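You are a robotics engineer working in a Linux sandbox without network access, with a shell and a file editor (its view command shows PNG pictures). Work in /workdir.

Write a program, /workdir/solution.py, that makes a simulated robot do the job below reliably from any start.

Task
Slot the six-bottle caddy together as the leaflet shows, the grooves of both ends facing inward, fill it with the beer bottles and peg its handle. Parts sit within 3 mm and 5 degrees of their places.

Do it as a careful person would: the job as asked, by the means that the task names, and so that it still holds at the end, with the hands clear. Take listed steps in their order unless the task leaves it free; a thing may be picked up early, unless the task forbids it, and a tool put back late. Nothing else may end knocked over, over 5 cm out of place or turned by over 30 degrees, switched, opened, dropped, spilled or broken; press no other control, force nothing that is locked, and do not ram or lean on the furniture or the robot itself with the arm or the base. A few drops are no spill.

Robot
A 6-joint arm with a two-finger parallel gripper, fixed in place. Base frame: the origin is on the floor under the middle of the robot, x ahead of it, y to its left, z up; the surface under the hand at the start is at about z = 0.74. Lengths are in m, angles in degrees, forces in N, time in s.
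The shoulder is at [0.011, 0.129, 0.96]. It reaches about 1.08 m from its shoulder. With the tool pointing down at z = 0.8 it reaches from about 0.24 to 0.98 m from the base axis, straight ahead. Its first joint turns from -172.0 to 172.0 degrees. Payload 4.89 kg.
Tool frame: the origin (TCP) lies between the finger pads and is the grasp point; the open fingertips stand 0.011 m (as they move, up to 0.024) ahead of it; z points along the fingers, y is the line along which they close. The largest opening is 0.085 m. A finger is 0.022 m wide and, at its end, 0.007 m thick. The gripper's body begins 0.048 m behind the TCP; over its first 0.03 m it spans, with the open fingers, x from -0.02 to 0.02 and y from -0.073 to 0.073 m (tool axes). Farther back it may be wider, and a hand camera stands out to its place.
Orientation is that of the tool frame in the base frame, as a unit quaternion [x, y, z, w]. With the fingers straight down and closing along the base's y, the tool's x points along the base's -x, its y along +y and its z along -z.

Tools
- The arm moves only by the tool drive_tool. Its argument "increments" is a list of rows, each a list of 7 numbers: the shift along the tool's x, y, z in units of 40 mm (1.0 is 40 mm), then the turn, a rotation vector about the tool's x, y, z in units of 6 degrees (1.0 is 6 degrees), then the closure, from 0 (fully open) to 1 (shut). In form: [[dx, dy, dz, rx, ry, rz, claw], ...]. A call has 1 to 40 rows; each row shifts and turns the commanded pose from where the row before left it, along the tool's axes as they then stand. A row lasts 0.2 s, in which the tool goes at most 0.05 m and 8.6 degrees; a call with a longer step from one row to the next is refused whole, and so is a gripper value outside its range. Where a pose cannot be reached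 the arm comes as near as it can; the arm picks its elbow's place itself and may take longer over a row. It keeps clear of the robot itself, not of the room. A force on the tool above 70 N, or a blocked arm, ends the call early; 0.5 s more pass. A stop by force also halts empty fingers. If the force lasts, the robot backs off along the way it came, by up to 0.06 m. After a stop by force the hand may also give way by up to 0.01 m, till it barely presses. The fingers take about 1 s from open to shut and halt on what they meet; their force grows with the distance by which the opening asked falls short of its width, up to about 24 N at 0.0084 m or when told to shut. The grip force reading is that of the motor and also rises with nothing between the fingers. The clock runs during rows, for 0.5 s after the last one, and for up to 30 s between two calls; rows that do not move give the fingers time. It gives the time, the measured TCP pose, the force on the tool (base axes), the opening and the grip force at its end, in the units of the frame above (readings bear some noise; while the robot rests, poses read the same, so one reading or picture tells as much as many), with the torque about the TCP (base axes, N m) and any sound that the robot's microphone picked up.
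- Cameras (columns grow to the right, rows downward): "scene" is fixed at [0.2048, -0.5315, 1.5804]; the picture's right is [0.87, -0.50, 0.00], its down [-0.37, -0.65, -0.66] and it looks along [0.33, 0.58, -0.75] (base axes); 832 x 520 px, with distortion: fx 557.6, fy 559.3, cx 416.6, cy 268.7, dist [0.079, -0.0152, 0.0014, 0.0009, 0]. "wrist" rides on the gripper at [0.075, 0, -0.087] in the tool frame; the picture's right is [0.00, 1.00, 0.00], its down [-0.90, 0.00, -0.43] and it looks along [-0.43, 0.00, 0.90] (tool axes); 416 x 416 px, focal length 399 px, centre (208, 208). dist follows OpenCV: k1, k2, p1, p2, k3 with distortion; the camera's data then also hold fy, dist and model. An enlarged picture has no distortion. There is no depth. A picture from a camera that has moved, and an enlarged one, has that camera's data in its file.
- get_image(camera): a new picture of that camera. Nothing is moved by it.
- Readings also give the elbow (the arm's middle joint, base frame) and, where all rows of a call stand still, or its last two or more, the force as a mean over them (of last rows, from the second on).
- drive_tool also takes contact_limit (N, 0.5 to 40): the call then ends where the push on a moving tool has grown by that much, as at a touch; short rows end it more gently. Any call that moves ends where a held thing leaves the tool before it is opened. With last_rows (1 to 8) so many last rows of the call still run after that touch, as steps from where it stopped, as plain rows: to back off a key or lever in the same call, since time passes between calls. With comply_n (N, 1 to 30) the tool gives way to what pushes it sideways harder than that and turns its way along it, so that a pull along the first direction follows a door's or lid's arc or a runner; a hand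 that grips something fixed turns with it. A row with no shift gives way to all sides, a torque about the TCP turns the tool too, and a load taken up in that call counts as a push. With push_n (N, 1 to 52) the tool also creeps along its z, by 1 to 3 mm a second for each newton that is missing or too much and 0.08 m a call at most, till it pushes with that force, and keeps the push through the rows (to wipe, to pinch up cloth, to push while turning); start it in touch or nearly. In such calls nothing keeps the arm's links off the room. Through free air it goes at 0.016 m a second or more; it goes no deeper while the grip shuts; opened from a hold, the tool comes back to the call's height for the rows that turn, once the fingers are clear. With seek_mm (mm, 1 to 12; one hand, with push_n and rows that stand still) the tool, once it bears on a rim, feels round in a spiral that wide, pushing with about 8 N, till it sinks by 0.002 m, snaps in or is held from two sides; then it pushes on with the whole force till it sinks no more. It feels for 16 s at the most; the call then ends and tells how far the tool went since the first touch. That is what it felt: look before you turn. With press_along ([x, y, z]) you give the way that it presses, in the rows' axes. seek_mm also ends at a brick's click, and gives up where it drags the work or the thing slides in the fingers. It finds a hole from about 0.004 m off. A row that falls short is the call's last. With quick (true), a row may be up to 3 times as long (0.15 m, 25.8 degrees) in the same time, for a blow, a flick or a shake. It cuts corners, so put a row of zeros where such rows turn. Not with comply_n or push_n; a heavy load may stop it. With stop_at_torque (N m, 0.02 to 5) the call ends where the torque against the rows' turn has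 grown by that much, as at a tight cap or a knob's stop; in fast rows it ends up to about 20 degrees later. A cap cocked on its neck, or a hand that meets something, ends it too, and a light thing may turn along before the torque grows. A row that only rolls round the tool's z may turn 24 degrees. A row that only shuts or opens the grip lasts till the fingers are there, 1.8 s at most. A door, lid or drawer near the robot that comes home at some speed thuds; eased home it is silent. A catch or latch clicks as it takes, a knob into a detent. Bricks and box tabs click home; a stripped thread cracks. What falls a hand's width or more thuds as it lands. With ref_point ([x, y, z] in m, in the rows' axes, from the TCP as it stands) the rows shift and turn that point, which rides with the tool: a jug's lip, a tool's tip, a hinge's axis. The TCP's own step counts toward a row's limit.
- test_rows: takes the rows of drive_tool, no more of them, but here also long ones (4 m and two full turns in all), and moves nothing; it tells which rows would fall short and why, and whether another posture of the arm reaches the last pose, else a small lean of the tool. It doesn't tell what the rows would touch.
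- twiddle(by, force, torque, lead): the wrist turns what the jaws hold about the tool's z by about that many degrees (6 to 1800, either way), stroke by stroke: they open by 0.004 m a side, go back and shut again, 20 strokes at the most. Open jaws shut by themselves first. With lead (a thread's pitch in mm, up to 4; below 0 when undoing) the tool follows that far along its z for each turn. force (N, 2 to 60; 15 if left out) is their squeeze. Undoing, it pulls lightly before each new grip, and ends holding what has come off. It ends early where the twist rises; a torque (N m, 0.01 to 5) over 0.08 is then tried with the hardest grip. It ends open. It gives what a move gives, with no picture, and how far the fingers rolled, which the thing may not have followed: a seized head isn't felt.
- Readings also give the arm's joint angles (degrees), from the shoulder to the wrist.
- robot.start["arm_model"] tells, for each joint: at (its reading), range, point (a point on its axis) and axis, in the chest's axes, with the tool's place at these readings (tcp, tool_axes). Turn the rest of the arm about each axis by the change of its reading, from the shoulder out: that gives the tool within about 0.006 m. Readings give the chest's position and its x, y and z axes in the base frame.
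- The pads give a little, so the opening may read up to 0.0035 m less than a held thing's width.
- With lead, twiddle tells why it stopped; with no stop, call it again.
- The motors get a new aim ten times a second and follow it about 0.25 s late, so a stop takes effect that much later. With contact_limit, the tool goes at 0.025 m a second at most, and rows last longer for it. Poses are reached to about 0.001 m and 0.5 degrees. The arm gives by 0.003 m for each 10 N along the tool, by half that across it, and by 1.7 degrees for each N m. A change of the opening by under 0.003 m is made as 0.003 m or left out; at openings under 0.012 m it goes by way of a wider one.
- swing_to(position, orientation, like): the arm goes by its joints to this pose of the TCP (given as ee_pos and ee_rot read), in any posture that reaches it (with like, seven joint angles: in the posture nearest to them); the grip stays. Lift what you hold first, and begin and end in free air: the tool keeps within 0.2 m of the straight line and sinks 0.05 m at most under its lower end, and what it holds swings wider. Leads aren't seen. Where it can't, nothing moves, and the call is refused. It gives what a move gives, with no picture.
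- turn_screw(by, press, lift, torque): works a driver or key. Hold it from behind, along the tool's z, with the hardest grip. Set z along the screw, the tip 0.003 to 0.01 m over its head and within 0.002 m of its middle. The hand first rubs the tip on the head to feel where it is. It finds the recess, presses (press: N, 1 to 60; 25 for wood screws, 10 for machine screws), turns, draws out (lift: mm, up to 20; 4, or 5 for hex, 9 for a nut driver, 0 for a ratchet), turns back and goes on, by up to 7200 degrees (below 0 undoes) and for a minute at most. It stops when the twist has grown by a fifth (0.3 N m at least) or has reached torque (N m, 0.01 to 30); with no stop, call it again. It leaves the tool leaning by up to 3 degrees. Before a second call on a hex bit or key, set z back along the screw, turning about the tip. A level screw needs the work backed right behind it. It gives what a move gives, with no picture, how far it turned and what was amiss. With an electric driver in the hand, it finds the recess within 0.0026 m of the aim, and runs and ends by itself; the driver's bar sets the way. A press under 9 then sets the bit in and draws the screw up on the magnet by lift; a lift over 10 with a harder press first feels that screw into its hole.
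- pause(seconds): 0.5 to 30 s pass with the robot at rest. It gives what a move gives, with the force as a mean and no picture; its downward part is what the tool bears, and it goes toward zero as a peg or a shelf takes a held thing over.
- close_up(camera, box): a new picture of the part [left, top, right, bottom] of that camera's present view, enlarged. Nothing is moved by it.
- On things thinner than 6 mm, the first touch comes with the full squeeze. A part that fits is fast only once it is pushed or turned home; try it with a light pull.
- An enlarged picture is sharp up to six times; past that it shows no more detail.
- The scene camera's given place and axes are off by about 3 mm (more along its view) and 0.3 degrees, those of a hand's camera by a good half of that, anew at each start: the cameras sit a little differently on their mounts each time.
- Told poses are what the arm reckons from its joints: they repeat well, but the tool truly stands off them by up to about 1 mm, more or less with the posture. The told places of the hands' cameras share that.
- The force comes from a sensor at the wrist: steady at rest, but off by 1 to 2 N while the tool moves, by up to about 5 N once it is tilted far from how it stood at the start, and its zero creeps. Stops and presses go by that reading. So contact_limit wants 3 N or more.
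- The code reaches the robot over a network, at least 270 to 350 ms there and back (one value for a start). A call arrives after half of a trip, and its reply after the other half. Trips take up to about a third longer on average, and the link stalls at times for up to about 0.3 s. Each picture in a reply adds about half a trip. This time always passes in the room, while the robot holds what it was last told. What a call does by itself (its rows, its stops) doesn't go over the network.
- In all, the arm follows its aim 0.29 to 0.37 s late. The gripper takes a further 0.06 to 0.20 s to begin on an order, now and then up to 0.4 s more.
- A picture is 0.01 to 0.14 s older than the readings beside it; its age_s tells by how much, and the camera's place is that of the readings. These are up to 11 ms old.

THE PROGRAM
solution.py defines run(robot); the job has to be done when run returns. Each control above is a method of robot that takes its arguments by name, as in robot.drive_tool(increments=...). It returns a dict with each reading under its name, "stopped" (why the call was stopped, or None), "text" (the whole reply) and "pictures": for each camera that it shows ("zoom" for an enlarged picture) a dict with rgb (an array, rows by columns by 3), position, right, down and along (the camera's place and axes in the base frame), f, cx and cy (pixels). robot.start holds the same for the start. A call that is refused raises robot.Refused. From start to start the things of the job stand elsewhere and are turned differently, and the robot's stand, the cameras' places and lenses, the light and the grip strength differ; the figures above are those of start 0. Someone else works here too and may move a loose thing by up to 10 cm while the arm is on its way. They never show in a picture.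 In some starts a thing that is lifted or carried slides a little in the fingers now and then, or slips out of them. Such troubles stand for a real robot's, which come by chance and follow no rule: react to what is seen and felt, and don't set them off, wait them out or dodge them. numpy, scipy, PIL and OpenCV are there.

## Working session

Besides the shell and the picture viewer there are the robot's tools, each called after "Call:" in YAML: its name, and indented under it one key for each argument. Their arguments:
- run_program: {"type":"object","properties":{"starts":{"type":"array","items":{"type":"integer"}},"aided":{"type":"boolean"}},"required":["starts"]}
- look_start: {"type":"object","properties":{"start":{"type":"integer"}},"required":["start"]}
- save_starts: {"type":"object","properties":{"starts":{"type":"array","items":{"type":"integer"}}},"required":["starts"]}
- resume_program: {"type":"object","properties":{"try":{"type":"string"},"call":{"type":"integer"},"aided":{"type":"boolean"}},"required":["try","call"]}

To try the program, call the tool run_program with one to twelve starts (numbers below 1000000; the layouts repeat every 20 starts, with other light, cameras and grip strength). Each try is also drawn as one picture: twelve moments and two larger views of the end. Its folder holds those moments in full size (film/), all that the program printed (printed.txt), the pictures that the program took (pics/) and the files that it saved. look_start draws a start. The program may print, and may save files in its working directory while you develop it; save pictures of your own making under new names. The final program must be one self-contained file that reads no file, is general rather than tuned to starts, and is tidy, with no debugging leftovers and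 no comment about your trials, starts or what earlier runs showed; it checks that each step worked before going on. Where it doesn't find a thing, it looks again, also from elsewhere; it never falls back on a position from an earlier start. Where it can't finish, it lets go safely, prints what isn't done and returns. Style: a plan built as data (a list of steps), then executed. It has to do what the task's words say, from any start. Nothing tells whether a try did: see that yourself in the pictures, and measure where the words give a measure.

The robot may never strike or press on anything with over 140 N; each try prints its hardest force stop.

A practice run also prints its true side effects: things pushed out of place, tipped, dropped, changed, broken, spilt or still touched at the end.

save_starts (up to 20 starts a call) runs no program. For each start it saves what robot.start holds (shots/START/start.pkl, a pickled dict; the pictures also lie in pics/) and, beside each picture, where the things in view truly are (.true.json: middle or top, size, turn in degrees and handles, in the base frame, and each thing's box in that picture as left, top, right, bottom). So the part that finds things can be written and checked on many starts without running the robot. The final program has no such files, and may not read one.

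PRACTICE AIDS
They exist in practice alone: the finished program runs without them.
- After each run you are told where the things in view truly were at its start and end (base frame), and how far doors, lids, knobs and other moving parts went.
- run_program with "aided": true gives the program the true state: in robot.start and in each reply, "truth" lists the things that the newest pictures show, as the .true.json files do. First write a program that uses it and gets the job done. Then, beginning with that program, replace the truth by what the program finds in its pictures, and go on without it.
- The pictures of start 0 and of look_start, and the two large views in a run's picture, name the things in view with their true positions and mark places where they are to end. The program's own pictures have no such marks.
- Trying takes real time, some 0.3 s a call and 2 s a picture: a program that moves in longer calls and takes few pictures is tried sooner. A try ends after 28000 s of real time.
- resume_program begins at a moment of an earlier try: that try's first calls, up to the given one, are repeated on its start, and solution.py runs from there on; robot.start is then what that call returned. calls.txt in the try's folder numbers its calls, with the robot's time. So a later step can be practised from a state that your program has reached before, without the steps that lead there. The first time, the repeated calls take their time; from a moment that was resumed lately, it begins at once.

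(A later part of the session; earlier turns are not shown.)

```bash
cd /workdir; cat src/g1_site.py; cat src/h_plan.py
```

```text
# ---------------------------------------------------------------- moving and seeing

class Trouble(Exception):
    """A step did not work out."""

    def __init__(self, text, thing=None):
        super().__init__(text)
        self.thing = thing


class Missing(Trouble):
    """A thing is not where it was last known to be."""


class Lost(Trouble):
    """A part can't be found or taken, whatever is tried."""


class Awkward(Trouble):
    """No grip on a part, as it lies, takes it to its place."""


# How far a fit may move a thing: three shifts and three turns.
AT_REST, ASKEW = (1.5, 1.5, 0.3, 0.1, 0.1, 0.5), (3, 3, 2, 3, 3, 3)
IN_HAND, SLID = (0.7, 0.8, 0.4, 0.2, 0.6, 0.2), (1.5, 0.8, 3, 0.2, 2, 0.2)
LEANING = (0.3, 0.3, 0.1, 0.1, 0.7, 0.2)
GROUP, SCENE = (1.5, 1.5, 0.7, 0.08, 0.08, 1), (1.5, 1.5, 1.5, 0.12, 0.12, 0.12)
SIDES = ((0, 0), (60, 0), (-60, 0), (0, -25), (120, 0), (-120, 0), (45, 20), (-45, 20), (0, 25))
NOTHING = 0.0, None


def vantage(target, distance, yaw, lean=0.0):
    """The tool pose that has the target a little above the middle of the hand camera's picture."""
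    T = tool_pose([0, 0, 0], yaw, lean)
    camera = T @ MOUNT
    return shifted(T, target - unit(camera[:3, 2] - 0.15 * camera[:3, 1]) * distance - camera[:3, 3])


def core(points):
    return (points + points.mean(0)) / 2


class Site:
    """The arm, what it holds and what it knows of the table."""

    def __init__(self, robot):
        self.arm, self.room = Arm(robot), Room()
        self.floor, self.trays, self.rise = None, [], 0.0
        self.load, self.gripped, self.backdrop = None, None, None
        self.surveys, self.ends_lean, self.least_support = 0, False, 0.6

    def members(self, base):
        return [thing for thing in self.room.things if thing.base is base]

    def built(self, *kinds):
        return [thing for thing in self.members(self.floor) if thing.kind in kinds or not kinds]

    def spare(self, kind):
        return [thing for thing in self.room.things if thing.kind is kind and thing.base is not self.floor]

    def group(self, base, *but):
        """The floor or a tray with the parts that are firm on it, as one shape, and everything else."""
        wobbly = (BOTTLES,) if base is self.floor else (ENDS, PEGS)
        firm = [base] + [thing for thing in self.members(base) if thing not in but and thing.kind not in wobbly]
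        shape = assembly((thing.shape, inverse(base.pose) @ thing.pose) for thing in firm)
        return shape, self.room.bodies(*but, *firm)

    def move_group(self, base, T):
        change = T @ inverse(base.pose)
        for thing in (base, *self.members(base)):
            thing.pose = change @ thing.pose

    def level(self, base):
        return (FLOOR_Z if base is self.floor else TRAY_Z) + self.rise

    def check(self, stopped):
        """Passes on why a move stopped, unless the part has gone from the fingers."""
        if self.load:
            part, hold = self.load
            part.pose = self.arm.pose @ hold
            if self.arm.width < part.kind.width(inverse(hold)) / 2:
                self.load, self.backdrop = None, None
                raise Missing(f"the {part.kind.name} slipped out of the fingers", part)
        return stopped

    def go(self, goal):
        path = self.room.route(self.arm.pose, goal, self.arm.width, self.load)
        if path is None:
            raise Trouble("no clear way for the hand")
        if self.check(self.arm.drive(path)):
            raise Trouble("the hand met something on its way")

    def shift(self, offset, step=10.0, **options):
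        return self.check(self.arm.shift(offset, step, **options))

    def tour(self, goals, clearance=20):
        """Takes the hand to each of those poses that it can get to."""
        for T in goals:
            if handy(T) and self.room.gaps([T], self.arm.width, self.load)[0] > clearance and \
                    self.room.route(self.arm.pose, T, self.arm.width, self.load):
                self.go(T)
                yield T

    def visit(self, target, distance, sides):
        return self.tour(vantage(target, distance, *side) for side in sides)

    def all_round(self, points, distance, count):
        """Enlarged pictures of the points from that many sides."""
        middle = points.mean(0)
        stops = islice(self.visit(middle, distance, SIDES[1:]), count)
        return [self.arm.look(middle + 1.1 * (points - middle), 160) for _ in stops]

    def park(self):
        """Takes the hand up and out of the scene camera's way."""
        self.go(tool_pose([380, -np.sign(self.arm.scene["position"][1]) * 250, 1150]))

    def survey(self):
        """Finds the floor and both trays with what they hold; each new survey looks from elsewhere."""
        arm, self.room, self.trays = self.arm, Room(), []
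        x, aside = 430 + 45 * (self.surveys % 4), 70 * (-1) ** self.surveys * (self.surveys > 0)
        self.surveys += 1
        stops = sorted((-280, 90, 460), reverse=bool(arm.pose[1, 3] > 90))
        views = [arm.look() for _ in self.tour(tool_pose([x, y + aside, 1190]) for y in stops)]

        def find(shape, z, turn, what):
            fit = spot(views, shape, [pose(z=z, yaw=a) for a in range(0, turn, 4)], (400, 950), (-550, 700), 5)[0]
            if fit.support() < 0.3:
                raise Trouble(f"{what} was not found")
            return fit.pose

        floor = find(FLOOR, FLOOR_Z, 180, "the caddy's floor")
        self.floor = self.room.add(FLOOR, floor @ pose(yaw=0 if floor[:3, 0] @ (floor[:3, 3] - BASE) > 0 else 180))
        self.room.add(LEAFLET, pose(*floor[:2, 3], TABLE_Z))
        for contents in (BOARD_TRAY, BOTTLE_TRAY):
            whole = assembly([(TRAY, np.eye(4)), *((kind.shape, seat) for kind, seat in contents)])
            tray = self.room.add(TRAY, find(whole, TRAY_Z, 360, "a tray"))
            for kind, seat in contents:
                self.room.add(kind.shape, tray.pose @ seat, kind, (tray, seat), tray)
            self.trays.append(tray)
        self.calibrate()
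        views = [self.find_group(tray) for tray in self.trays]
        if None in views:
            raise Trouble("a tray has moved")
        self.tell_slats(views[0])

    def tell_slats(self, view):
        """Two slats are clearly redder than the others."""
        def redness(slat):
            points = apply(slat.pose, corners(np.linspace(-80, 80, 9), [0], 0))
            red, green, blue = np.median(view.sample(view.project(points)[None])[0], axis=0)
            return red / (green + blue)

        slats = sorted(self.spare(MAPLE), key=redness)
        if redness(slats[-2]) < redness(slats[-3]) + 0.08:
            raise Trouble("the red slats were not found")
        slats[-1].kind = slats[-2].kind = RED

    def calibrate(self):
        """Finds how both cameras truly sit, from the floor seen from several sides."""
        arm, floor = self.arm, self.floor.pose
        others = self.room.bodies(self.floor)
        sides = ((340, 0, -25), (430, 60, 18), (450, 100, 0), (220, 100, 0), (220, 0, 0), (220, -100, 0),
                 (450, -100, 0), (430, -60, 18))
        views = [arm.look(apply(floor, FLOOR.skin)) for _ in self.tour(vantage(floor[:3, 3], *side) for side in sides)]

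        def seen_by(view):
            return lambda v: view.camera @ inverse(view.told @ motion(v[6:])) @ floor @ motion(v[:6])

        fit = adjust([(view, FLOOR, seen_by(view)) for view in views], others,
                     (5, 5, 0.3, 0.05, 0.05, 3, 2, 2, 2, 0.25, 0.25, 0.25), (11, *WIDE))
        if len(views) < 3 or min(map(fit.support, range(len(views)))) < 0.2:
            raise Trouble("the caddy's floor has moved")
        arm.hand_fix, floor = motion(fit.values[6:]), floor @ motion(fit.values[:6])
        self.floor.pose, self.rise = floor, floor[2, 3] - FLOOR_Z
        self.park()
        arm.scene_fix = np.eye(4)
        view = arm.look_from_afar(apply(floor, FLOOR.skin * 1.2))
        guess, = search([view], FLOOR, [shifted(floor, -floor[:3, 3] * [1, 1, 0])], about(25, floor[0, 3]),
                        about(25, floor[1, 3]), 2, 1)
        fit = fit_pose([view], FLOOR, guess, (3, 3, 3, 0.2, 0.2, 0.3), others)
        if fit.support() < 0.3:
            raise Trouble("the caddy's floor has moved")
        arm.scene_fix = floor @ inverse(fit.pose)

    def views(self, *things):
        """A picture from the hand, and one from afar of those things, framed like the backdrop if there is one."""
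        near = self.arm.look()
        self.check(None)
        points = np.concatenate([apply(thing.pose, thing.shape.skin) for thing in things])
        return near, self.arm.look_from_afar(self.backdrop.subject if self.backdrop else points)

    def sight(self, base, *loose, broadside=False):
        """Measures a group, the loose (thing, sigmas) and the held part against each other with both cameras.

        Tells for each loose thing how well it was seen.
        """
        loose = list(loose) + ([(self.load[0], IN_HAND)] if self.load else [])
        ends = [thing for thing in self.members(base) if thing.kind is ENDS]
        views = self.views(base, *ends, *(thing for thing, _ in loose))
        ends = ends if base is self.floor and self.ends_lean else []
        self.lean(ends, views)
        loose = [(end, LEANING) for end in ends] + loose
        supports = self.match(base, loose, *views)
        if self.backdrop and self.new_hold(*views, broadside):
            supports = self.match(base, loose, *views)
        return supports[len(ends):]

    def lean(self, ends, views):
        """Measures how far each of those ends leans in its mortise, if the views show it well."""
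        for end in ends:
            upright = self.floor.pose @ end.seat
            fit = likeliest(views, END, upright, (1, 1, 1, 0, 3, 0), (1, 1, 1, 0, 1, 0), self.room.bodies(end))
            if fit.support() > 0.6 and fit.shown.sum() > 40:
                end.pose = upright @ motion(vector(inverse(upright) @ fit.pose) * [0, 0, 0, 0, 1, 0])

    def match(self, base, loose, near, far):
        """The fit behind sight; it also sets the far view's camera right."""
        things = [thing for thing, _ in loose]
        shape, others = self.group(base, *things)
        origin = pose(*base.pose[:2, 3], self.level(base), heading(base.pose))

        def group(v):
            return origin @ motion(v[6:12])

        def placer(k, thing):
            if self.load and thing is self.load[0]:
                pads, held = self.arm.pads(), self.arm.pose @ self.gripped
                return lambda v: about_frame(pads, v[k:k + 6]) @ held
            rest = inverse(base.pose) @ thing.pose
            return lambda v: group(v) @ about_frame(levelled(rest), v[k:k + 6]) @ rest

        def from_afar(place):
            return lambda v: about_frame(origin, v[:6]) @ place(v)

        shapes = [shape] + [thing.shape for thing in things]
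        places = [group] + [placer(12 + 6 * k, thing) for k, thing in enumerate(things)]
        fars = [far] * len(things) + [far.since(self.backdrop)]
        sightings = [sighting for shape, place, view in zip(shapes, places, fars)
                     for sighting in ((near, shape, place), (view, shape, from_afar(place)))]
        sigmas = np.concatenate([SCENE, GROUP, *(s for _, s in loose)])
        fit = adjust(sightings, others, sigmas, NEAR)
        if min(fit.support(0), fit.support(1)) < 0.75:
            wider = adjust(sightings, others, sigmas, (12, *WIDE))
            if (wider.agreed - fit.agreed)[:2].sum() > 0.15 * fit.shown[:2].sum() + 8:
                fit = wider
        caddy = slice(2 + 2 * sum(sigmas is LEANING for _, sigmas in loose))
        if base is self.floor and fit.support(caddy) < self.least_support:
            raise Missing("the caddy is not where it was", base)
        poses = [place(fit.values) for place in places]
        if fit.support(slice(2)) > 0.4:
            self.move_group(base, poses[0])
        for thing, T in zip(things, poses[1:]):
            thing.pose = T
        if self.load:
            self.load = things[-1], inverse(self.arm.pose) @ poses[-1]
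        far.camera = inverse(about_frame(origin, fit.values[:6])) @ far.camera
        return [fit.support(slice(2 * k, 2 * k + 2)) for k in range(1, len(shapes))]

    def new_hold(self, near, far, broadside):
        """Looks for a hold that fits the views better, as after a slide in the fingers; tells whether it took one."""
        part, pads = self.load[0], self.arm.pads()
        views, others = (near, far.since(self.backdrop)), self.room.bodies(part)
        now = fit_pose(views, part.shape, part.pose, IN_HAND, others, NEAR[-1:], pads)

        def gain(fit):
            """How many more edge points agree than it takes to be sure; the far view tells most."""
            needed = 8 + 0.08 * now.shown[1]
            if broadside:
                needed = np.clip(3 * travel(part.shape, fit.pose, now.pose) - 7, 0, needed)
            near_gain, far_gain = (fit.agreed - fit.shown - now.agreed + now.shown)[0], fit.agreed[1] - now.agreed[1]
            return far_gain + near_gain - needed if fit.support(1) > 0.5 and (broadside or far_gain > 10) else -1

        spans = (60 if broadside and not part.kind.is_round() else 4, 0, 20, 0, 20, 0)
        best = max(scour(views, part.shape, part.pose, spans, SLID, others, pads), key=gain)
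        if gain(best) > 0 or broadside:
            self.gripped = inverse(self.arm.pose) @ (best if gain(best) > 0 else now).pose
        return gain(best) > 0

    def find_group(self, base):
        """Looks from side after side for the caddy or a tray round its last place; gives the view that shows it."""
        shape, others = self.group(base)
        stances = [pose(z=self.level(base), yaw=heading(base.pose) + turn) for turn in range(-44, 45, 4)]
        for _ in self.visit(base.pose[:3, 3], 520, SIDES):
            views = [self.arm.look(), self.arm.look_from_afar(apply(base.pose, circle(300, 50, 8)))]
            fit = spot(views, shape, stances, *(about(140, v) for v in base.pose[:2, 3]), 4, others)[0]
            if fit.support() > 0.5:
                self.move_group(base, fit.pose)
                return views[0]
        return None

    def find_part(self, part):
        """Whether a part is found again; the more places show nothing better, the less it takes to be sure."""
        best = NOTHING
        for count, (share, T) in enumerate(self.findings(part)):
            doubt = 0.14 * sum(travel(part.shape, T, missed) < 30 for missed in part.misses) if share else 0
            best = max(best, (share - doubt, T), key=first)
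            if best[0] > max(0.75 - 0.07 * count, 0.55):
                part.pose, part.base = best[1], None
                return True
        return False

    def findings(self, part):
        """What is seen of a part where it was last and in its tray, then round these places, and then farther off."""
        (tray, seat), last, kind = part.home, part.pose, part.kind
        part.pose = tray.pose @ seat
        self.find_group(tray)
        places = [last] * (part.base is not tray) + [tray.pose @ seat]
        level, askew = ((4, 4, 0, 0, 0, 8), FLAT), ((4, 4, 8, 8, 8, 4), ASKEW)
        for T in (T for T in places if self.room.gap(apply(T, part.shape.skin), part) < 20):
            if kind.is_round() or T[2, 2] < 0.9:
                yield self.examine(part, [T], *[level] * (not kind.is_round()), askew)
                continue
            foot = along(T, z=kind.tips[0, 2])
            leaning = [about_frame(foot, [0, 0, 6, lean, 0, 0]) @ T for lean in (-48, -32, -16, 16, 32, 48)]
            guesses = [along(T, x, 0, 8) for x in (0, -25, 25, -50, 50)] + leaning * (kind is LONG)
            yield self.examine(part, guesses, ((14, 5, 10, 8, 10, 2), ASKEW))
        if kind.shape is SLAT:
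            yield self.examine(part, places[-1:], ((2, 1, 0, 4, 0, 0), (1.5, 1, 0.5, 3, 0.3, 0.5)), sunk=True)
        ring = circle(200, 0, 8) + (tray.pose if part.base is tray else last)[:3, 3]
        spots = [T[:3, 3] for T in places] + sorted(ring, key=lambda place: np.linalg.norm(place - last[:3, 3]))
        ranges = [level] if kind is PEGS else [level, askew]
        for sides, (x, y, _) in product((SIDES, SIDES[5::-1]), spots):
            stops = islice(self.visit(np.array([x, y, TABLE_Z]), 420, sides), 1 if kind is PEGS else 3)
            views = [self.arm.look() for _ in stops]
            for T in self.strays(part, views, x, y) if views else ():
                reversed_ = about_frame(pose(*apply(T, part.shape.skin).mean(0)), [0, 0, 0, 0, 0, 180]) @ T
                yield self.examine(part, [T, reversed_][:1 + (T[2, 2] < 0.5)], *ranges, stray=kind is not PEGS)
            yield NOTHING

    def novel(self, views, part):
        """The views without the edges of the other things and of the slots, between which a slat would seem to lie."""
        return [view.less([*self.room.bodies(part), (slots(BOARD_TRAY), self.trays[0].pose)]) for view in views]

    def strays(self, part, views, x, y):
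        """The likeliest poses of a part that may lie round that place; pegs are told by their colour."""
        near, others = views[0], self.room.bodies(part, *self.trays)
        levels = [TABLE_Z, TRAY_Z] + [TRAY_Z + SLAT_RISE] * (part.kind is ENDS)
        stances = [shifted(T, UP * (z + self.rise)) for T in part.kind.rests() for z in levels]

        def possible(T):
            points = apply(T, part.shape.skin)
            middle = points.mean(0, keepdims=True)
            in_caddy = np.all(np.abs(apply(inverse(self.floor.pose), middle)[0, :2]) < (123, 85))
            unseen = part.kind is PEGS and hidden(middle, near.camera[:3, 3], [*others, *near.blockers], 0)[0]
            rests = self.room.gap(points, part) < 4.5 and self.room.gap(core(points), part) > 0
            return rests and not in_caddy and not unseen

        if part.kind is PEGS:
            return spot_reddish(near, PEG, stances, possible)
        views = self.novel(views, part)
        fits = spot(views, part.shape, stances, about(150, x), about(150, y), 3, others, 14, possible)
        found = [(evidence(views, part.shape, fit.pose, others), fit.pose) for fit in fits]
        found.sort(key=first, reverse=True)
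        log('  strays', [v.n for v in views], *[(vector(T)[:3].round(), float(round(e, 2))) for e, T in found[:4]])
        return apart(part.shape, [T for share, T in found if share > 0.5], 10, 2)

    def examine(self, part, guesses, *ranges, sunk=False, stray=False):
        """How plainly the part shows from several close views at the best pose round the guesses; and that pose.

        A range holds spans and sigmas; a later one counts only if the earlier ones show too little.
        Trays hide only a part that is taken to be sunk in one.
        """
        points, best = np.concatenate([apply(T, part.shape.skin) for T in guesses]), NOTHING
        away = 240 + np.ptp(part.shape.skin, axis=0).max() * 0.6
        views = self.all_round(points, away, 2 if part.kind is PEGS else 3)
        views = self.novel(views, part) if stray else views
        others = self.room.bodies(part, *(() if sunk else self.trays))
        for spans, sigmas in ranges:
            if len(views) > 1 and best[0] < 0.75:
                fit = max((likeliest(views, part.shape, T, spans, sigmas, others) for T in guesses), key=Fit.merit)
                share = evidence(views, part.shape, fit.pose, others)
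                if part.kind is PEGS and part.base is not self.floor:
                    share = fit.support() > 0.55 and all(
                        overlap(view, reddish(view, away), PEG, fit.pose) > 0.45 for view in views)
                log('  confirm', [v.n for v in views], vector(fit.pose), fit.agreed / (fit.shown + 3), '%.2f' % evidence(views, part.shape, fit.pose, others))
                skin, belied = apply(fit.pose, part.shape.skin), np.any(fit.agreed < 0.5 * fit.shown - 3)
                clear = self.room.gap(core(skin), part, *self.trays) > -1 and skin[:, 2].min() > TABLE_Z + self.rise - 4
                if clear and (sunk or not belied):
                    best = max(best, (share, fit.pose), key=first)
        return best
# ---------------------------------------------------------------- the plan

# The leaflet stands behind the caddy and leans back; this wedge, placed by the caddy's floor, holds it.
LEAFLET = Shape().solid([(x, y, z) for y in about(230) for x, z in ((145, 0), (400, 0), (210, 250), (400, 250))])


def slats(kind, layer):
    return [(kind.name, Job.place, kind, pose(0, y, 28 * layer), [(SHOULDER - 28 * (layer - 1), (0.9, 0.55, FREE))])
            for y in about(GROOVE_Y)]


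PLAN = [
    ("find the parts", Job.survey),
    *[("end", Job.place, ENDS, pose(x, 0, 0, yaw), [(TENON, (0.55, 0.9, FREE))])
      for x, yaw in ((END_X, 180), (-END_X, 0))],
    *slats(MAPLE, 1), *slats(RED, 2), *slats(MAPLE, 3),
    ("long divider", Job.place, LONG, pose(0, 0, 60), [(END_TOP + 6, (3, FREE, FREE)), (6, (0.7, 0.5, FREE), 1, True)]),
    *[("short divider", Job.place, SHORT, pose(x, 0, 60, 90), [(84, (1.1, FREE, FREE)), (30, (0.75, 0.75, FREE))])
      for x in about(NOTCH_X)],
    *[("bottle", Job.place, BOTTLES, pose(x, y, 166), [(165, (3, 3, FREE)), (84, (2.5, 2.5, FREE)), (3, (1, 1, FREE))])
      for x in (2 * NOTCH_X, 0, -2 * NOTCH_X) for y in about(NOTCH_X)],
    ("handle, first end", Job.start_handle, (END_X + 6 + HANDLE_HALF, (FREE, 0.7, 0.8), 9)),
    ("handle, second end", Job.finish_handle, (HANDLE_HALF - END_X + 6, (FREE, 0.7, 0.8), 9)),
    *[("peg", Job.peg, outward, (15.5, (0.55, 0.55, FREE))) for outward in (1, -1)],
]


def carry_out(job, action, arguments):
    """Tries a step again and again; gives what stood in its way, if it can't be done.

    A search or a fit with nothing to go on raises a ValueError or an IndexError.
    """
    trouble = None
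    for _ in range(14):
        try:
            if trouble:
                print(f"Trying again: {trouble}.")
                job.recover(trouble)
            return action(job, *arguments)
        except (Trouble, job.arm.robot.Refused, ValueError, IndexError) as new:
            trouble = new
            if isinstance(trouble, Lost):
                break
    return trouble


def run(robot):
    job = Job(robot)
    for done, (_, action, *arguments) in enumerate(PLAN):
        trouble = carry_out(job, action, arguments)
        if trouble:
            print(f"Stopped: {trouble}. Not done: {', '.join(name for name, *_ in PLAN[done:])}.")
            break
    else:
        print("The caddy is built, filled and pegged.")
    try:
        job.recover(None)
        job.withdraw()
    except (Trouble, robot.Refused) as trouble:
        print(f"The hand could not withdraw: {trouble}.")
```

```bash
cd /workdir; ls runs/056_start211 runs/056_start211/film; ls runs/056_start211/pics | tail -12; cat /tmp/m6.py; cat dev/show.py; ls dev; cat dev/debug.py
```

```text
runs/056_start211:
calls.txt
film
film.png
fits.pkl
log.txt
match102.pkl
match105.pkl
match114.pkl
match117.pkl
match125.pkl
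match128.pkl
match137.pkl
match140.pkl
match150.pkl
match159.pkl
match162.pkl
match171.pkl
match174.pkl
match191.pkl
match194.pkl
match203.pkl
match206.pkl
match216.pkl
match219.pkl
match228.pkl
match231.pkl
match245.pkl
match249.pkl
match259.pkl
match262.pkl
match269.pkl
match278.pkl
match283.pkl
match292.pkl
match295.pkl
match301.pkl
match31.pkl
match314.pkl
match317.pkl
match326.pkl
match329.pkl
match335.pkl
match343.pkl
match347.pkl
match356.pkl
match359.pkl
match365.pkl
match370.pkl
match378.pkl
match381.pkl
match390.pkl
match393.pkl
match399.pkl
match40.pkl
match404.pkl
match409.pkl
match412.pkl
match421.pkl
match424.pkl
match43.pkl
match430.pkl
match435.pkl
match442.pkl
match445.pkl
match454.pkl
match457.pkl
match463.pkl
match468.pkl
match473.pkl
match476.pkl
match485.pkl
match488.pkl
match494.pkl
match499.pkl
match505.pkl
match508.pkl
match517.pkl
match52.pkl
match520.pkl
match526.pkl
match531.pkl
match537.pkl
match541.pkl
match55.pkl
match550.pkl
match553.pkl
match568.pkl
match580.pkl
match587.pkl
match591.pkl
match607.pkl
match612.pkl
match624.pkl
match627.pkl
match64.pkl
match664.pkl
match667.pkl
match67.pkl
match679.pkl
match682.pkl
match716.pkl
match719.pkl
match724.pkl
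match731.pkl
match742.pkl
match76.pkl
match80.pkl
match89.pkl
match92.pkl
order.txt
pics
printed.txt
solution.py
state0.pkl
state1.pkl
state10.pkl
state11.pkl
state12.pkl
state13.pkl
state14.pkl
state15.pkl
state16.pkl
state17.pkl
state18.pkl
state19.pkl
state2.pkl
state20.pkl
state21.pkl
state22.pkl
state3.pkl
state4.pkl
state5.pkl
state6.pkl
state7.pkl
state8.pkl
state9.pkl
trouble629.pkl
trouble684.pkl
truth.pkl

runs/056_start211/film:
00_0s.png
01_74s.png
02_125s.png
03_184s.png
04_265s.png
05_370s.png
06_593s.png
07_823s.png
08_1072s.png
09_1253s.png
10_1398s.png
11_1536s.png
779_zoom.json
779_zoom.png
785_wrist.json
785_wrist.png
786_zoom.json
786_zoom.png
796_wrist.json
796_wrist.png
797_zoom.json
797_zoom.png
801_scene.json
801_scene.png
import numpy as np,glob,json,re
D={211:(762,35,-95.7,(772,137),(752,-68),(774,149),(750,-84)),212:(701,37,-80,(719,-63),(683,138),(680,153),(721,-77)),
216:(710,183,-93.4,(704,81),(717,286),(703,66),(717,299)),209:(740,186,-92.3,(736,84),(744,288),(736,69),(746,302)),
217:(646,194,-86.7,(640,296),(652,91),(653,78),(638,311)),215:(773,65,174,(671,76),(875,55),(656,77),(889,54)),
199:(660,138,-92,(663,241),(656,36),(655,23),(664,256)),200:(627,85,-153,(718,132),(536,39),(523,33),(731,139)),
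201:(764,198,-171,(663,182),(865,213),(651,180),(882,216)),202:(707,77,-87.3,(703,179),(713,-25),(713,-39),(702,195)),
203:(655,68,-164,(754,96),(556,40),(542,35),(766,100)),204:(749,137,-87.3,(754,34),(745,240),(755,20),(743,253))}
MOUNT = np.array([[0, -0.9027, -0.4303, 75.0], [1, 0, 0, 0], [0, -0.4303, 0.9027, -87.4], [0, 0, 0, 1]])
for s,(x,y,a,*P) in D.items():
    a=np.radians(a); R=np.array([[np.cos(a),np.sin(a)],[-np.sin(a),np.cos(a)]]); L=(np.array(P)-[x,y])@R.T
    E=L-np.c_[np.sign(L[:,0])*[102.3,102.3,116.3,116.3],np.zeros(4)]
    sg=0
    for f in sorted(glob.glob(f'/workdir/runs/056_start{s}/pics/*wrist.json'),key=lambda p:int(p.split('/')[-1].split('_')[0]))[-90:]:
        c=json.load(open(f)); T=np.eye(4); T[:3,:3]=np.column_stack([c[k] for k in('right','down','along')]); T[:3,3]=np.array(c['position'])*1000
        t=(T@np.linalg.inv(MOUNT))[:3,3]; l=R@(t[:2]-[x,y])
        if abs(l[0])>200 and abs(l[1])<6 and 930<t[2]<970: sg=-np.sign(l[0])
    lines=open(f'/workdir/runs/056_start{s}/log.txt').read().splitlines()
    own=[re.findall(r'\[(.*?)\]',l)[1].split()[:2] for l in lines if l.startswith('  holes') and '[[' not in l]
    pegs=[re.findall(r'\[(.*?)\]',l)[0].split()[:2] for l in lines if l.startswith('  placed')][-2:]
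    print(s,'true ahead %.1f'%(sg*E[2:,0].mean()),'pegs',np.linalg.norm(E[2:],axis=1).round(1),'own',own,'ownpegs',pegs)
# usage: show.py run n [n ...]: pictures with the last fit that used them
import sys,pickle,glob,cv2,numpy as np
run=glob.glob(f'/workdir/runs/{sys.argv[1]}*')[0]; want=[int(a) for a in sys.argv[2:]]
f=open(run+'/fits.pkl','rb'); last={}
while True:
    try: recs=pickle.load(f)
    except Exception: break
    for n in {n for n,_ in recs}: last[n]=[p for m,p in recs if m==n]
order=[int(l) for l in open(run+'/order.txt')]; files=dict(zip(order[::-1],sorted(glob.glob(run+'/pics/*.png'),key=lambda f:int(f.split('/')[-1].split('_')[0]))[::-1]))
ims=[]; k=1.5 if len(want)<=4 else 1
for n in want:
    im=cv2.imread(files[n]); im=cv2.resize(im,None,fx=k,fy=k,interpolation=cv2.INTER_CUBIC)
    for P,c in zip(last.get(n,[]),[(0,255,0),(255,255,0),(255,0,255)]*9):
        for p in P: cv2.circle(im,(int((p[0]*k-.5)*16),int((p[1]*k-.5)*16)),12,c,-1,cv2.LINE_AA,4)
    cv2.putText(im,str(n),(4,16),0,.5,(0,255,255)); s=416*k/im.shape[0] if im.shape[0]==im.shape[1] else 416*k*1.3/im.shape[1]; im=cv2.resize(im,None,fx=s,fy=s,interpolation=cv2.INTER_AREA); cv=np.zeros((int(416*k)+1,int(416*k*1.3)+2,3),np.uint8); cv[:im.shape[0],:im.shape[1]]=im; ims.append(cv)
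c=2 if len(want)<=4 else 3
c=min(c,len(ims))
while len(ims)%c: ims.append(np.zeros_like(ims[0]))
cv2.imwrite('/workdir/view/p.png',np.vstack([np.hstack(ims[i:i+c]) for i in range(0,len(ims),c)]))
base.py
build.sh
cal1.py
cal2.py
crop.py
debug.py
dims.py
drops.py
feas.py
final.sh
holds.py
holdtest.py
holdview.py
hv.py
layouts.py
lean.py
leans.py
lib.py
rematch.py
replay.py
seg.sh
show.py
slides.py
slidetest.py
sum.sh
t1.py
t2.py
t3.py
t4.py
t5.py
t6.py
tail.sh
taps.py
tb.py
tcommon.py
tips.py
truth.py
util.py
# ---- development wrapper
import pickle,sys,os,time,traceback,io
np.set_printoptions(precision=2,suppress=True,linewidth=200)
LOG=open('log.txt','w'); ORDER=open('order.txt','w'); FITS=open('fits.pkl','wb'); TRUTH=open('truth.pkl','wb')
def log(*a): print(*a,file=LOG,flush=True)
class Proxy:
    def __init__(s,r,n=0): s.r=r; s.n=n; s.start=r.start
    def __getattr__(s,k):
        f=getattr(s.r,k)
        if k=='Refused': return f
        def g(**kw):
            s.n+=1; out=f(**kw)
            for p in (out.get('pictures') or {}).values(): p['n']=s.n; ORDER.write(f'{s.n}\n'); ORDER.flush()
            if out.get('pictures') and out.get('truth'): pickle.dump((s.n,JOB[0].arm.pose if JOB else None,out['truth']),TRUTH); TRUTH.flush()
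            if k=='drive_tool':
                rows=np.array(kw['increments']); o={a:b for a,b in kw.items() if a!='increments'}
                snd={a:b for a,b in out.items() if a not in KNOWN}
                log(f"   d{s.n} t{out['time']:.0f} r{len(rows)}",np.round(np.array(out['ee_pos'])*1000,1),'F',np.array(out['contact_force']),'M',np.array(out['wrist_torque'])+np.cross(Rotation.from_quat(out['ee_rot']).as_matrix()[:,2]*.142,out['contact_force']),'w%.1f'%(out['width']*1000),o or '',(out['stopped'] or '')[:60],snd or '',EXTRA(out))
            return out
        return g
KNOWN={'stopped','text','time','ee_pos','ee_rot','contact_force','wrist_torque','width','grip_force','joint angles','elbow','chest position','chest axes','pictures','truth','mean force',"joints allow a turn about the tool's z of"}
EXTRA=lambda out:''
_print=print
_vinit=View.__init__
def vinit(s,p): _vinit(s,p); s.n=p.get('n',0)
View.__init__=vinit
_adjust=adjust
def adjust(sightings,bl,sigmas,reaches):
    t=time.time(); f=_adjust(sightings,bl,sigmas,reaches)
    recs=[]
    for v,sh,pl in sightings:
        a=visible_edges(v,sh,pl(f.values),[*bl,*[(s,at(f.values)) for w,s,at in sightings if w.rgb is v.rgb and at is not pl]]); recs.append((v.n,a[1].astype('f4')))
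    inner=any(f.name in ('new_hold','scour') for f in traceback.extract_stack(limit=7))
    if not inner: pickle.dump(recs,FITS); FITS.flush()
    if len(reaches) and not QUIET and not inner and sys._getframe(2).f_code.co_name not in ('<genexpr>',) and sys._getframe(3).f_code.co_name not in ('<genexpr>','spot','slid'): log('  fit',sorted({v.n for v,*_ in sightings}),*[f.values[i:i+6] for i in range(6*(len(f.values)>12 or len(sightings)==2),len(f.values),6)],'sup',(f.agreed/(f.shown+3)),f.shown.astype(int),'%.1fs'%(time.time()-t))
    return f
QUIET=False
def trace(cls,name,after):
    f=getattr(cls,name)
    def g(s,*a,**k):
        r=f(s,*a,**k); after(s,r,*a,**k); return r
    setattr(cls,name,g)
trace(Fitting,'feel',lambda s,r,level,*a:log('  feel',[int(i) for i in r],'level %.1f left %.1f'%(level,s.left()),'miss',s.miss().ravel(),'felt',vector(s.felt)))
trace(Fitting,'align',lambda s,r,left,*a:log('  align',s.arm.robot.n,s.miss(left).ravel()))
trace(Fitting,'advance',lambda s,r,left,*a,**k:log('  advance %.1f -> %.1f'%(left,s.left())))
trace(Job,'choose',lambda s,r,parts,grips,*a:log('  choose',r[0].pose[:3,3],'grip',[i for i,g in enumerate(grips) if g is r[1]],'roll',round(roll(r[0].pose@r[1]))))
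NAMED={k:v for k,v in list(globals().items()) if isinstance(v,(Shape,Kind))}
def save(job,i,extra=None):
    nm={id(v):k for k,v in NAMED.items()}
    class P(pickle.Pickler):
        def persistent_id(s,o):
            if id(o) in nm: return nm[id(o)]
            if isinstance(o,Proxy): return 'robot'
            if isinstance(o,type) and o.__name__ in ('Job','Arm','Room','Thing','Shape','View','Fitting'): return o.__name__
    P(open(f'state{i}.pkl' if extra is None else f'{i}.pkl','wb')).dump((job,job.arm.robot.n if extra is None else extra))
View.__getstate__=lambda s:{k:v for k,v in s.__dict__.items() if k not in ('tone','layers','unexplained')}
def _setstate(s,d): s.__dict__.update(d); s.tone=cv2.GaussianBlur(np.sqrt(s.rgb.astype(np.float32)+8),(0,0),0.7); s.layers=[s.tone]; s.unexplained=np.ones(s.rgb.shape[:2],np.float32)
View.__setstate__=_setstate
_match=Site.match
def match(s,*a):
    save(s,f'match{a[2].n}',a); return _match(s,*a)
Site.match=match
JOB=[]
def restore(path,robot):
    class U(pickle.Unpickler):
        def persistent_load(s,k): return robot if k=='robot' else globals()[k]
    job,robot.n=U(open(path,'rb')).load(); job.__dict__.setdefault('least_support',0.6); return job
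_recover=Job.recover
def recover(s,e):
    if e:
        r=s.arm.robot; log('TROUBLE',r.n,repr(e)); print(STEP[0],r.n,e); save(s,f'trouble{r.n}',STEP[0])
        r.get_image(camera='wrist'); r.get_image(camera='scene')
    _recover(s,e)
Job.recover=recover
trace(Site,'new_hold',lambda s,r,n,f,b:r and log('  SLID' if travel(s.load[0].shape,s.gripped,s.load[1])>2.5 else '  rehold',n.n,'show'*b,vector(inverse(pose(z=14))@s.gripped@inverse(s.load[1])@pose(z=14))[[0,2,4]]))
STEP=[0]
def run(robot):
    robot=Proxy(robot); first=0
    pending=[]
    if RESUME and RESUME[1]>30:
        job=restore(f'/workdir/runs/{RESUME[0]}/trouble{RESUME[1]}.pkl',robot); first,robot.n=robot.n,RESUME[1]
        pending=[Missing('resumed',[t for t in job.room.things if t.kind and t.base is None][0])]
    elif RESUME: job=restore(f'/workdir/runs/{RESUME[0]}/state{RESUME[1]}.pkl',robot); first=RESUME[1]
    else: job=Job(robot)
    t0=time.time(); JOB.append(job)
    try:
        for i,(name,action,*args) in list(enumerate(PLAN))[first:LAST]:
            STEP[0]=i; save(job,i); log(f'STEP {i} {name} call {robot.n} real {time.time()-t0:.0f} cpu {time.process_time():.0f}')
            def act(*a):
                if pending: raise pending.pop()
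                return action(*a)
            e=carry_out(job,act,args)
            if e: log('GAVE UP',repr(e)); print('gave up',i,e); break
        else: save(job,i+1); print('done')
        log(f'END call {robot.n} real {time.time()-t0:.0f} cpu {time.process_time():.0f}')
        job.recover(None); job.withdraw(); robot.get_image(camera='scene')
    except Exception as e:
        log('FAILED',traceback.format_exc()); print('step',STEP,repr(e))
```

```bash
cd /workdir; cat src/b_shapes.py src/f_parts.py
```

```text
# ---------------------------------------------------------------- shapes

ROUNDING = 1.2


class Shape:
    """Straight edges and round sections about z to look for, and convex solids that block and hide.

    An edge is its two end points and, on a box, the normals of its two faces scaled by their widths.
    """

    def __init__(self):
        self.edges, self.tubes, self.solids = [], [], []
        self.skin = np.zeros((0, 3))

    def line(self, *points):
        self.edges += [np.array([a, b, (0, 0, 0), (0, 0, 0)], float) for a, b in zip(points, points[1:])]
        return self

    def loop(self, *points):
        return self.line(*points, points[0])

    def rim(self, xs, ys, z):
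        return self.loop((xs[0], ys[0], z), (xs[1], ys[0], z), (xs[1], ys[1], z), (xs[0], ys[1], z))

    def ring(self, radius, z, x=0.0, y=0.0):
        return self.loop(*(circle(radius * 1.005, z, 24) + [x, y, 0]))

    def solid(self, points):
        hull = ConvexHull(points)
        self.solids.append(np.unique(hull.equations.round(6), axis=0))
        sides = hull.points[np.concatenate([hull.simplices[:, pair] for pair in ([0, 1], [1, 2], [2, 0])])]
        skin = np.concatenate([self.skin, hull.points, spaced(sides, 7.0)[0]])
        self.skin = skin[np.unique(np.floor(skin / 6), axis=0, return_index=True)[1]]
        return self

    def block(self, xs, ys, zs):
        return self.solid(list(product(xs, ys, zs)))

    def box(self, xs, ys, zs):
        """A block with its twelve edges."""
        spans = np.array([xs, ys, zs], float)
        sizes = np.diff(spans)[:, 0]
        for (run, a, b), i, j in product(((0, 1, 2), (1, 2, 0), (2, 0, 1)), (0, 1), (0, 1)):
            edge = np.zeros((4, 3))
            edge[:2, run], edge[:2, a], edge[:2, b] = spans[run], spans[a, i], spans[b, j]
            edge[2, a], edge[3, b] = (2 * i - 1) * sizes[b], (2 * j - 1) * sizes[a]
            self.edges.append(edge)
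        return self.block(xs, ys, zs)

    def tube(self, low, high, outlined=True):
        """A round section between two (radius, z) pairs."""
        if outlined:
            self.tubes.append((low, high))
        return self.solid(np.concatenate([circle(*low, 12), circle(*high, 12)]))

    def add(self, other, T):
        self.edges += [np.r_[apply(T, edge[:2]), edge[2:] @ T[:3, :3].T] for edge in other.edges]
        self.solids += [planes @ inverse(T) for planes in other.solids]
        self.skin = np.concatenate([self.skin, apply(T, other.skin)])
        return self

    def outline(self, spacing, eye):
        """Points, with tangents, along the edges and the round sections' outlines as seen from eye.

        A box's edges are rounded; those that lie within its outline count only between two well-seen faces.
        """
        edges = np.reshape(self.edges, (-1, 4, 3))
        plain = ~edges[:, 2].any(1)
        ends, faces = edges[~plain, :2], edges[~plain, 2:]
        widths = np.einsum("efk,ek->ef", faces, unit(eye - ends.mean(1)))
        outer = widths.prod(1) < 0
        shares = np.where(outer[:, None], np.abs(widths / np.linalg.norm(faces, axis=2))[:, ::-1], 1)
        inset = ROUNDING * np.einsum("ef,efk->ek", 1 - unit(shares), unit(faces))
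        edges = [*edges[plain, :2], *(ends - inset[:, None])[outer | (widths.min(1) > 9)]]
        for low, high in self.tubes:
            slope = (high[0] - low[0]) / (high[1] - low[1])
            share = (low[0] + slope * (eye[2] - low[1])) / max(np.hypot(*eye[:2]), 1e-6)
            if abs(share) < 0.9:
                for a in np.arctan2(eye[1], eye[0]) + np.arccos(share) * np.array([-1, 1]):
                    edges.append(np.array([(r * np.cos(a), r * np.sin(a), z) for r, z in (low, high)]))
        return spaced(np.array(edges), spacing)


def spaced(edges, spacing):
    """Points along the edges, their tangents, and how many points share the edge of each."""
    spans = edges[:, 1] - edges[:, 0]
    counts = np.maximum(1, (np.linalg.norm(spans, axis=1) / spacing).astype(int))
    index = np.repeat(np.arange(len(edges)), counts)
    share = (np.arange(len(index)) - np.repeat(np.cumsum(counts) - counts, counts) + 0.5) / counts[index]
    return edges[index, 0] + share[:, None] * spans[index], unit(spans)[index], counts[index]


def circle(radius, z, count):
    turn = np.arange(count) * 2 * np.pi / count
    return np.column_stack([radius * np.cos(turn), radius * np.sin(turn), np.full(count, z)])


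def about(half, middle=0.0):
    return middle - half, middle + half


TABLE_Z, FLOOR_Z, TRAY_Z, SLAT_RISE = 740.0, 758.0, 760.0, 19.0
END_X, GROOVE_Y, NOTCH_X, PEG_X = 102.3, 65.75, 33.6, 116.3
TENON, SHOULDER, HOLE_Z, END_TOP = 15.0, 90.0, 178.0, 203.0
HANDLE_HALF, HANDLE_HEIGHT = 130.3, 19.6


def floor_shape():
    """Origin: the middle of the top face; x runs from end to end."""
    shape = Shape().rim(about(123.1), about(85), 0).block(about(123), about(85), (-18, 0))
    for x in (-END_X, END_X):
        shape.rim(about(6.2, x), about(45.3), 0)
    return shape.rim(about(93.5), about(4.85), 0)


def end_shape():
    """Origin: where the tenon meets the board; the grooves face +x."""
    shape, t = Shape(), 5.8
    half = [(56, SHOULDER), (25, 165.7), (25, 191.8), (14.8, END_TOP)]
    profile = half + [(-y, z) for y, z in half[::-1]]
    for x in (-t, t):
        shape.line(*[(x, y, z) for y, z in profile])
        shape.loop(*[(x, y * 8.05, HOLE_Z + z * 10.7) for y, z in ((-1, -1), (1, -1), (1, 1), (-1, 1))])
    for side in (-1, 1):
        near, far = side * (GROOVE_Y - 3.55), side * (GROOVE_Y + 3.55)
        top = [(-t, side * 56), (-t, side * 79), (t, side * 79), (t, far), (0.5, far), (0.5, near), (t, near),
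               (t, side * 56)]
        shape.line(*[(x, y, SHOULDER) for x, y in top])
        for x, y in top[1:4] + top[6:7]:
            shape.line((x, y, 0), (x, y, SHOULDER))
        shape.line((-t, side * 14.8, END_TOP), (t, side * 14.8, END_TOP))
    shape.block(about(t), about(79), (0, SHOULDER)).block(about(t), about(45), (-TENON, 0))
    shape.solid([(x, y, z) for x in (-t, t) for y, z in profile[:2] + profile[-2:]])
    return shape.solid([(x, y, z) for x in (-t, t) for y, z in profile[1:-1]])


def slat_shape():
    """Origin: the middle of the top edge; its rounding shows as a line just short of each end."""
    shape = Shape().box(about(100.4), about(2.85), (-28, 0))
    for x in about(99.5):
        shape.line((x, -2.2, 0), (x, 2.2, 0))
    return shape


def divider_shape(half, height, notches, mouth):
    """Origin: the middle of the top edge; the notches, at those x, are 30 deep and open at z = mouth."""
    shape, ys = Shape().box(about(half), about(4.35), (-height, 0)), about(4.35)
    for x in (side for notch in notches for side in about(5.3, notch)):
        shape.line((x, ys[0], -30), (x, ys[0], mouth), (x, ys[1], mouth), (x, ys[1], -30))
    return shape


def handle_shape():
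    """Origin: the middle of the top face."""
    shape = Shape().box(about(HANDLE_HALF), about(7.3), (-HANDLE_HEIGHT, 0))
    return shape.ring(4.05, 0, -PEG_X).ring(4.05, 0, PEG_X)


def bottle_shape():
    """Origin: the middle of the cap's top."""
    shape = Shape().ring(12.9, 0).ring(26.5, -163.5).tube((14.6, -6), (12.8, 0), False)
    profile = [(26.4, -166), (26.4, -85), (23.4, -67), (15.2, -48), (13.2, -33), (11.5, -6)]
    for low, high in zip(profile, profile[1:]):
        shape.tube(low, high)
    return shape


def peg_shape():
    """Origin: the middle of the head's top."""
    shape = Shape().ring(5.1, 0).tube((6.5, -1.5), (5.1, 0), False)
    return shape.tube((6.5, -28), (6.5, -1.5)).tube((3.5, -43.5), (3.5, -28))


FLOOR, END, SLAT = floor_shape(), end_shape(), slat_shape()
HANDLE, BOTTLE, PEG = handle_shape(), bottle_shape(), peg_shape()
LONG_DIVIDER, SHORT_DIVIDER = divider_shape(92.7, 66, about(NOTCH_X), 0), divider_shape(61.1, 60, [0], -60)
TRAY = Shape().box(about(154), about(144), (TABLE_Z - TRAY_Z, 0))
TABLE = Shape().block((330, 1500), about(1200), (-40, 0))


def fingertip(opening):
    """How far the fingertips stand ahead of the TCP."""
    return float(np.interp(opening, [0, 15, 30, 45, 60, 85], [24, 23.8, 22.8, 21, 18.2, 11]))


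@lru_cache(maxsize=None)
def fingers(opening, margin=0.0):
    """The fingers and their links in the tool frame."""
    shape, gap, tip = Shape(), opening / 2 - margin / 2, fingertip(opening) + margin
    wide, back = np.interp(opening, [10, 40, 85], [64, 68, 69]), np.interp(opening, [10, 40, 85], [-64, -72, -87])
    finger = [(gap, tip), (gap + 7.5 + margin, tip), (gap + 13 + margin, tip - 14), (gap + 13 + margin, tip - 40),
              (gap, tip - 40)]
    inner = [(gap, tip - 37), (gap + 17, tip - 37), (gap + 17, tip - 48), (20, -80), (6, -80), (6, -58)]
    outer = [(gap + 15, tip - 37), (gap + 33, tip - 41), (gap + 34, tip - 47), (wide, back + 3), (wide, back - 7),
             (30, -95), (gap + 10, tip - 50)]
    for side, (half, profile) in product((-1, 1), ((11, finger), (19.5, inner), (14, outer))):
        shape.solid([(x, side * y, z) for x in about(half + margin) for y, z in profile])
    return shape


def palm_shape():
    """The gripper's body with its camera, in the tool frame."""
    shape = Shape().block(about(20), about(42), (-85, -48)).tube((40, -200), (40, -76), False)
    shape.block((-59, -35), about(22), (-122, -78)).block((30, 85), about(7), (-130, -98))
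    return shape.block((58, 103), about(15), (-118, -73))


PALM = palm_shape()


# ---------------------------------------------------------------- the parts

UPRIGHT, LYING, ON_FACE = np.eye(4), motion([0, 0, 0, 0, 90, 0]), motion([0, 0, 0, 90, 0, 0])
OVER_EDGE = motion([0, 0, 0, 65, 0, 0]), motion([0, 0, 0, 115, 0, 0])  # a board between a tray's rim and the table
ROUND, LEANS = tuple(range(0, 360, 30)), (0, -15, 15, -28, 28)


@dataclass(eq=False)
class Kind:
    """How one kind of part is handled."""
    name: str
    shape: Shape
    widths: tuple            # between pads that close along its x, y or z
    margin: float            # by which the fingers are wider as they come and go
    grips: list              # tool poses in the part's frame, the best first
    tips: np.ndarray         # its leading corners
    turns: tuple = (0, 180)  # turns about z that leave the part the same
    lift: float = 16         # takes it clear of its tray
    push: float = 5          # seats it, in N
    slack: float = 10        # by which it may seem short of its seat and yet be past every edge
    fallen: tuple = (UPRIGHT,)
    heavy: bool = False      # it would swing in the fingers if it were lifted lying
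    side_holds: list = ()    # grips for shifting it where it lies awkwardly

    def width(self, grip):
        return self.widths[np.abs(grip[:3, 1]).argmax()]

    def opening(self, grip):
        return self.width(grip) + (self.margin if abs(grip[2, 1]) < 0.7 else 8)

    def turned(self, T):
        return [T @ pose(yaw=turn) for turn in self.turns]

    def is_round(self):
        return self.turns is ROUND

    def rests(self):
        """The poses, with its middle over the origin, in which a stray part can rest and still be taken."""
        step, period = 15 if self.shape is PEG else 3, 360 // len(self.turns)
        poses = [pose(yaw=a) @ T for T in self.fallen for a in range(0, period if T is UPRIGHT else 360, step)]
        skins = (apply(T, self.shape.skin) for T in poses)
        return [shifted(T, -np.r_[skin.mean(0)[:2], skin[:, 2].min()]) for T, skin in zip(poses, skins)]

    def way_out(self, T):
        """The poses that take the part clear from T; a heavy one that lies is first stood on its foot."""
        poses, lying = [T], T[2, 2] < 0.9
        if lying and self.heavy:
            foot = pose(*apply(T, self.tips).mean(0)[:2], apply(T, self.shape.skin)[:, 2].min())
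            turn = unit(np.cross(T[:3, 2], UP)) * np.degrees(np.arccos(T[2, 2]))
            poses = [about_frame(foot, [0, 0, 0, *turn * share]) @ T for share in np.linspace(0, 1, 24)]
        return poses[1:] + between(poses[-1], shifted(poses[-1], (UP if lying else T[:3, 2]) * self.lift), 4)


def grips(x, depth, leans, yaws=(0,), beyond=0):
    """Tool poses with the fingertips that deep below the part's origin, or so far beyond."""
    return [along(tool_pose([x, 0, -depth], yaw, lean), z=beyond - fingertip(10)) for lean in leans for yaw in yaws]


def corner_grips(x, z, width, yaws=(0,)):
    """Tool poses that take a lying part there with the pads' lowest corners; once it stands they lean the other way."""
    return [pose(yaw=yaw) @ along(tool_pose([x, 0, z], 0, lean), x=11, z=-fingertip(width))
            for lean in (45, 55, 35, 65) for yaw in yaws]


def corners(xs, ys, z):
    return np.array(list(product(xs, ys, [z])), float)


def board(name, shape, thickness, height, margin, grips, half, tilts=(), **handling):
    """A kind of board; where it lies on a face it can be held by its long edges."""
    holds = [inverse(ON_FACE) @ tool_pose([x, height / 2, thickness / 2 - depth + fingertip(height)], yaw)
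             for depth in (thickness - 1.5, 4.5) for x in (0, -20, 20) for yaw in (0, 180)]
    return Kind(name, shape, (0, thickness, height), margin, grips, corners(about(half), [0], -height),
                fallen=(ON_FACE, UPRIGHT, *tilts), side_holds=holds, **handling)


ENDS = Kind("end", END, (12, 50, 0), 22,
            grips(0, 42 - END_TOP, (*LEANS, -40, 40), (90, -90)) + corner_grips(4.5, HOLE_Z, 50, (0, 180)),
            corners([0], about(45), -TENON), (0,), 26, 10, 7.5, (LYING, inverse(LYING)), heavy=True)
MAPLE, RED = (board(name, SLAT, 6, 28, 16, grips(-28, 15, LEANS[:4]) + grips(-28, 10, (0,)), 100)
              for name in ("maple slat", "red slat"))
LONG = board("long divider", LONG_DIVIDER, 9, 66, 12, grips(15, 24, (0,)) + grips(15, 11, (0,)), 93, OVER_EDGE,
             push=8, slack=4)
SHORT = board("short divider", SHORT_DIVIDER, 9, 60, 9, grips(20, 12, (-25,)) + grips(-20, 12, (25,)), 40, OVER_EDGE)
BOTTLES = Kind("bottle", BOTTLE, (26.5, 26.5, 0), 21.5,
               grips(0, 22, LEANS) + grips(0, 5, (45, -45, 60, -60), beyond=12),
               corners([0], [0], -166), ROUND, 14, 8, fallen=(UPRIGHT, LYING), heavy=True)
HANDLES = Kind("handle", HANDLE, (0, 14.6, 0), 11.4, grips(-22, 15, (25, 12, 0)) + grips(-22, 15, (0, -15), (180,)),
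               corners([HANDLE_HALF], [0], -HANDLE_HEIGHT / 2), lift=20)
PEGS = Kind("peg", PEG, (13, 13, 0), 15, grips(0, 10, (0,)) + corner_grips(5, -7, 10),
            corners([0], [0], -43.5), ROUND, 26, 12, 7.5, (UPRIGHT, LYING),
            side_holds=[along(tool_pose([5, 0, -22], 0, lean), x=-11, z=-fingertip(10)) @ pose(yaw=turn)
                        for lean in (92, 105, 120) for turn in (0, 180)])
SECOND_HOLDS = grips(HANDLE_HALF - 65, 15, (0, -15, 15), (180,)) + grips(HANDLE_HALF - 65, 15, (15, 0))

# What each tray holds, in the frame of the middle of its top.
BOARD_TRAY = ([(MAPLE, pose(41, y, SLAT_RISE)) for y in range(-102, 69, 34)]
              + [(LONG, pose(-138, 0, 57, 90)), (SHORT, pose(-94, -73, 51, 90)), (SHORT, pose(-94, 73, 51, 90)),
                 (ENDS, pose(59, 118, 0, -90))])
BOTTLE_TRAY = ([(BOTTLES, pose(x, y, 160)) for y in (18, -58) for x in (-101, -1, 99)]
               + [(PEGS, pose(x, 78, 28)) for x in (-51, 49)]
               + [(HANDLES, pose(-1, 121, 29)), (ENDS, pose(59, -126, 0, 90))])


def slots(contents):
    """The rims of the slots in which those parts stand."""
    shape = Shape()
    for skin in (apply(seat, kind.shape.skin) for kind, seat in contents):
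        foot = skin[skin[:, 2] < 0, :2]
        shape.rim(*zip(foot.min(0) - 1.5, foot.max(0) + 1.5), 0)
    return shape


def assembly(members):
    """One shape out of (shape, pose) pairs."""
    whole = Shape()
    for shape, T in members:
        whole.add(shape, T)
    return whole
```

```bash
cd /workdir; python3 dev/show.py 056_start211 667 679 719 742; cp view/p.png view/p211.png; python3 dev/show.py 056_start201 726 735 750 759; cp view/p.png view/p201.png; tail -5 runs/056_start211/printed.txt; python3 /tmp/m6.py
```

```text
Trying again: the peg is not where it was.
20 629 the peg is not where it was
Trying again: the peg is not where it was.
21 684 the peg is not where it was
done
211 true ahead 2.5 pegs [1.8 3.3] own [['0.34', '-0.65']] ownpegs [['-0.07', '-0.31'], ['-0.48', '0.19']]
212 true ahead 1.1 pegs [1.7 0.6] own [['-1.33', '0.8'], ['-0.35', '0.66']] ownpegs [['-0.22', '0.72'], ['-0.62', '0.51']]
216 true ahead -0.5 pegs [0.9 0.1] own [['-0.99', '0.27']] ownpegs [['0.44', '0.23'], ['0.33', '0.19']]
209 true ahead -0.5 pegs [1.  1.3] own [['-0.9', '-0.9']] ownpegs [['0.21', '-0.31'], ['0.64', '0.29']]
217 true ahead -0.5 pegs [0.3 1.6] own [['0.11', '-0.19']] ownpegs [['-0.27', '-0.4'], ['0.83', '0.27']]
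215 true ahead -0.5 pegs [1.3 1.2] own [['-0.75', '-0.74']] ownpegs [['0.24', '-0.68'], ['0.13', '0.53']]
199 true ahead 1.5 pegs [1.5 1.8] own [['-1.47', '0.71'], ['-1.55', '0.57'], ['-0.22', '0.23']] ownpegs [['1.06', '0.11'], ['0.91', '-0.48']]
200 true ahead 0.5 pegs [0.9 1.3] own [['-0.36', '0.03']] ownpegs [['-0.43', '0.35'], ['0.32', '0.48']]
201 true ahead 2.5 pegs [1.9 3.1] own [['0.47', '-0.31']] ownpegs [['0.09', '0.37'], ['1.56', '0.34']]
202 true ahead -1.0 pegs [0.5 1.9] own [['-0.44', '0.32']] ownpegs [['-0.4', '0.33'], ['0.36', '0.32']]
203 true ahead -1.1 pegs [1.5 0.8] own [['-0.84', '-0.65']] ownpegs [['0.07', '-0.38'], ['0.58', '0.09']]
204 true ahead 0.5 pegs [1.  0.5] own [['0.34', '0.02']] ownpegs [['0.17', '-0.44'], ['-0.19', '-0.24']]
```

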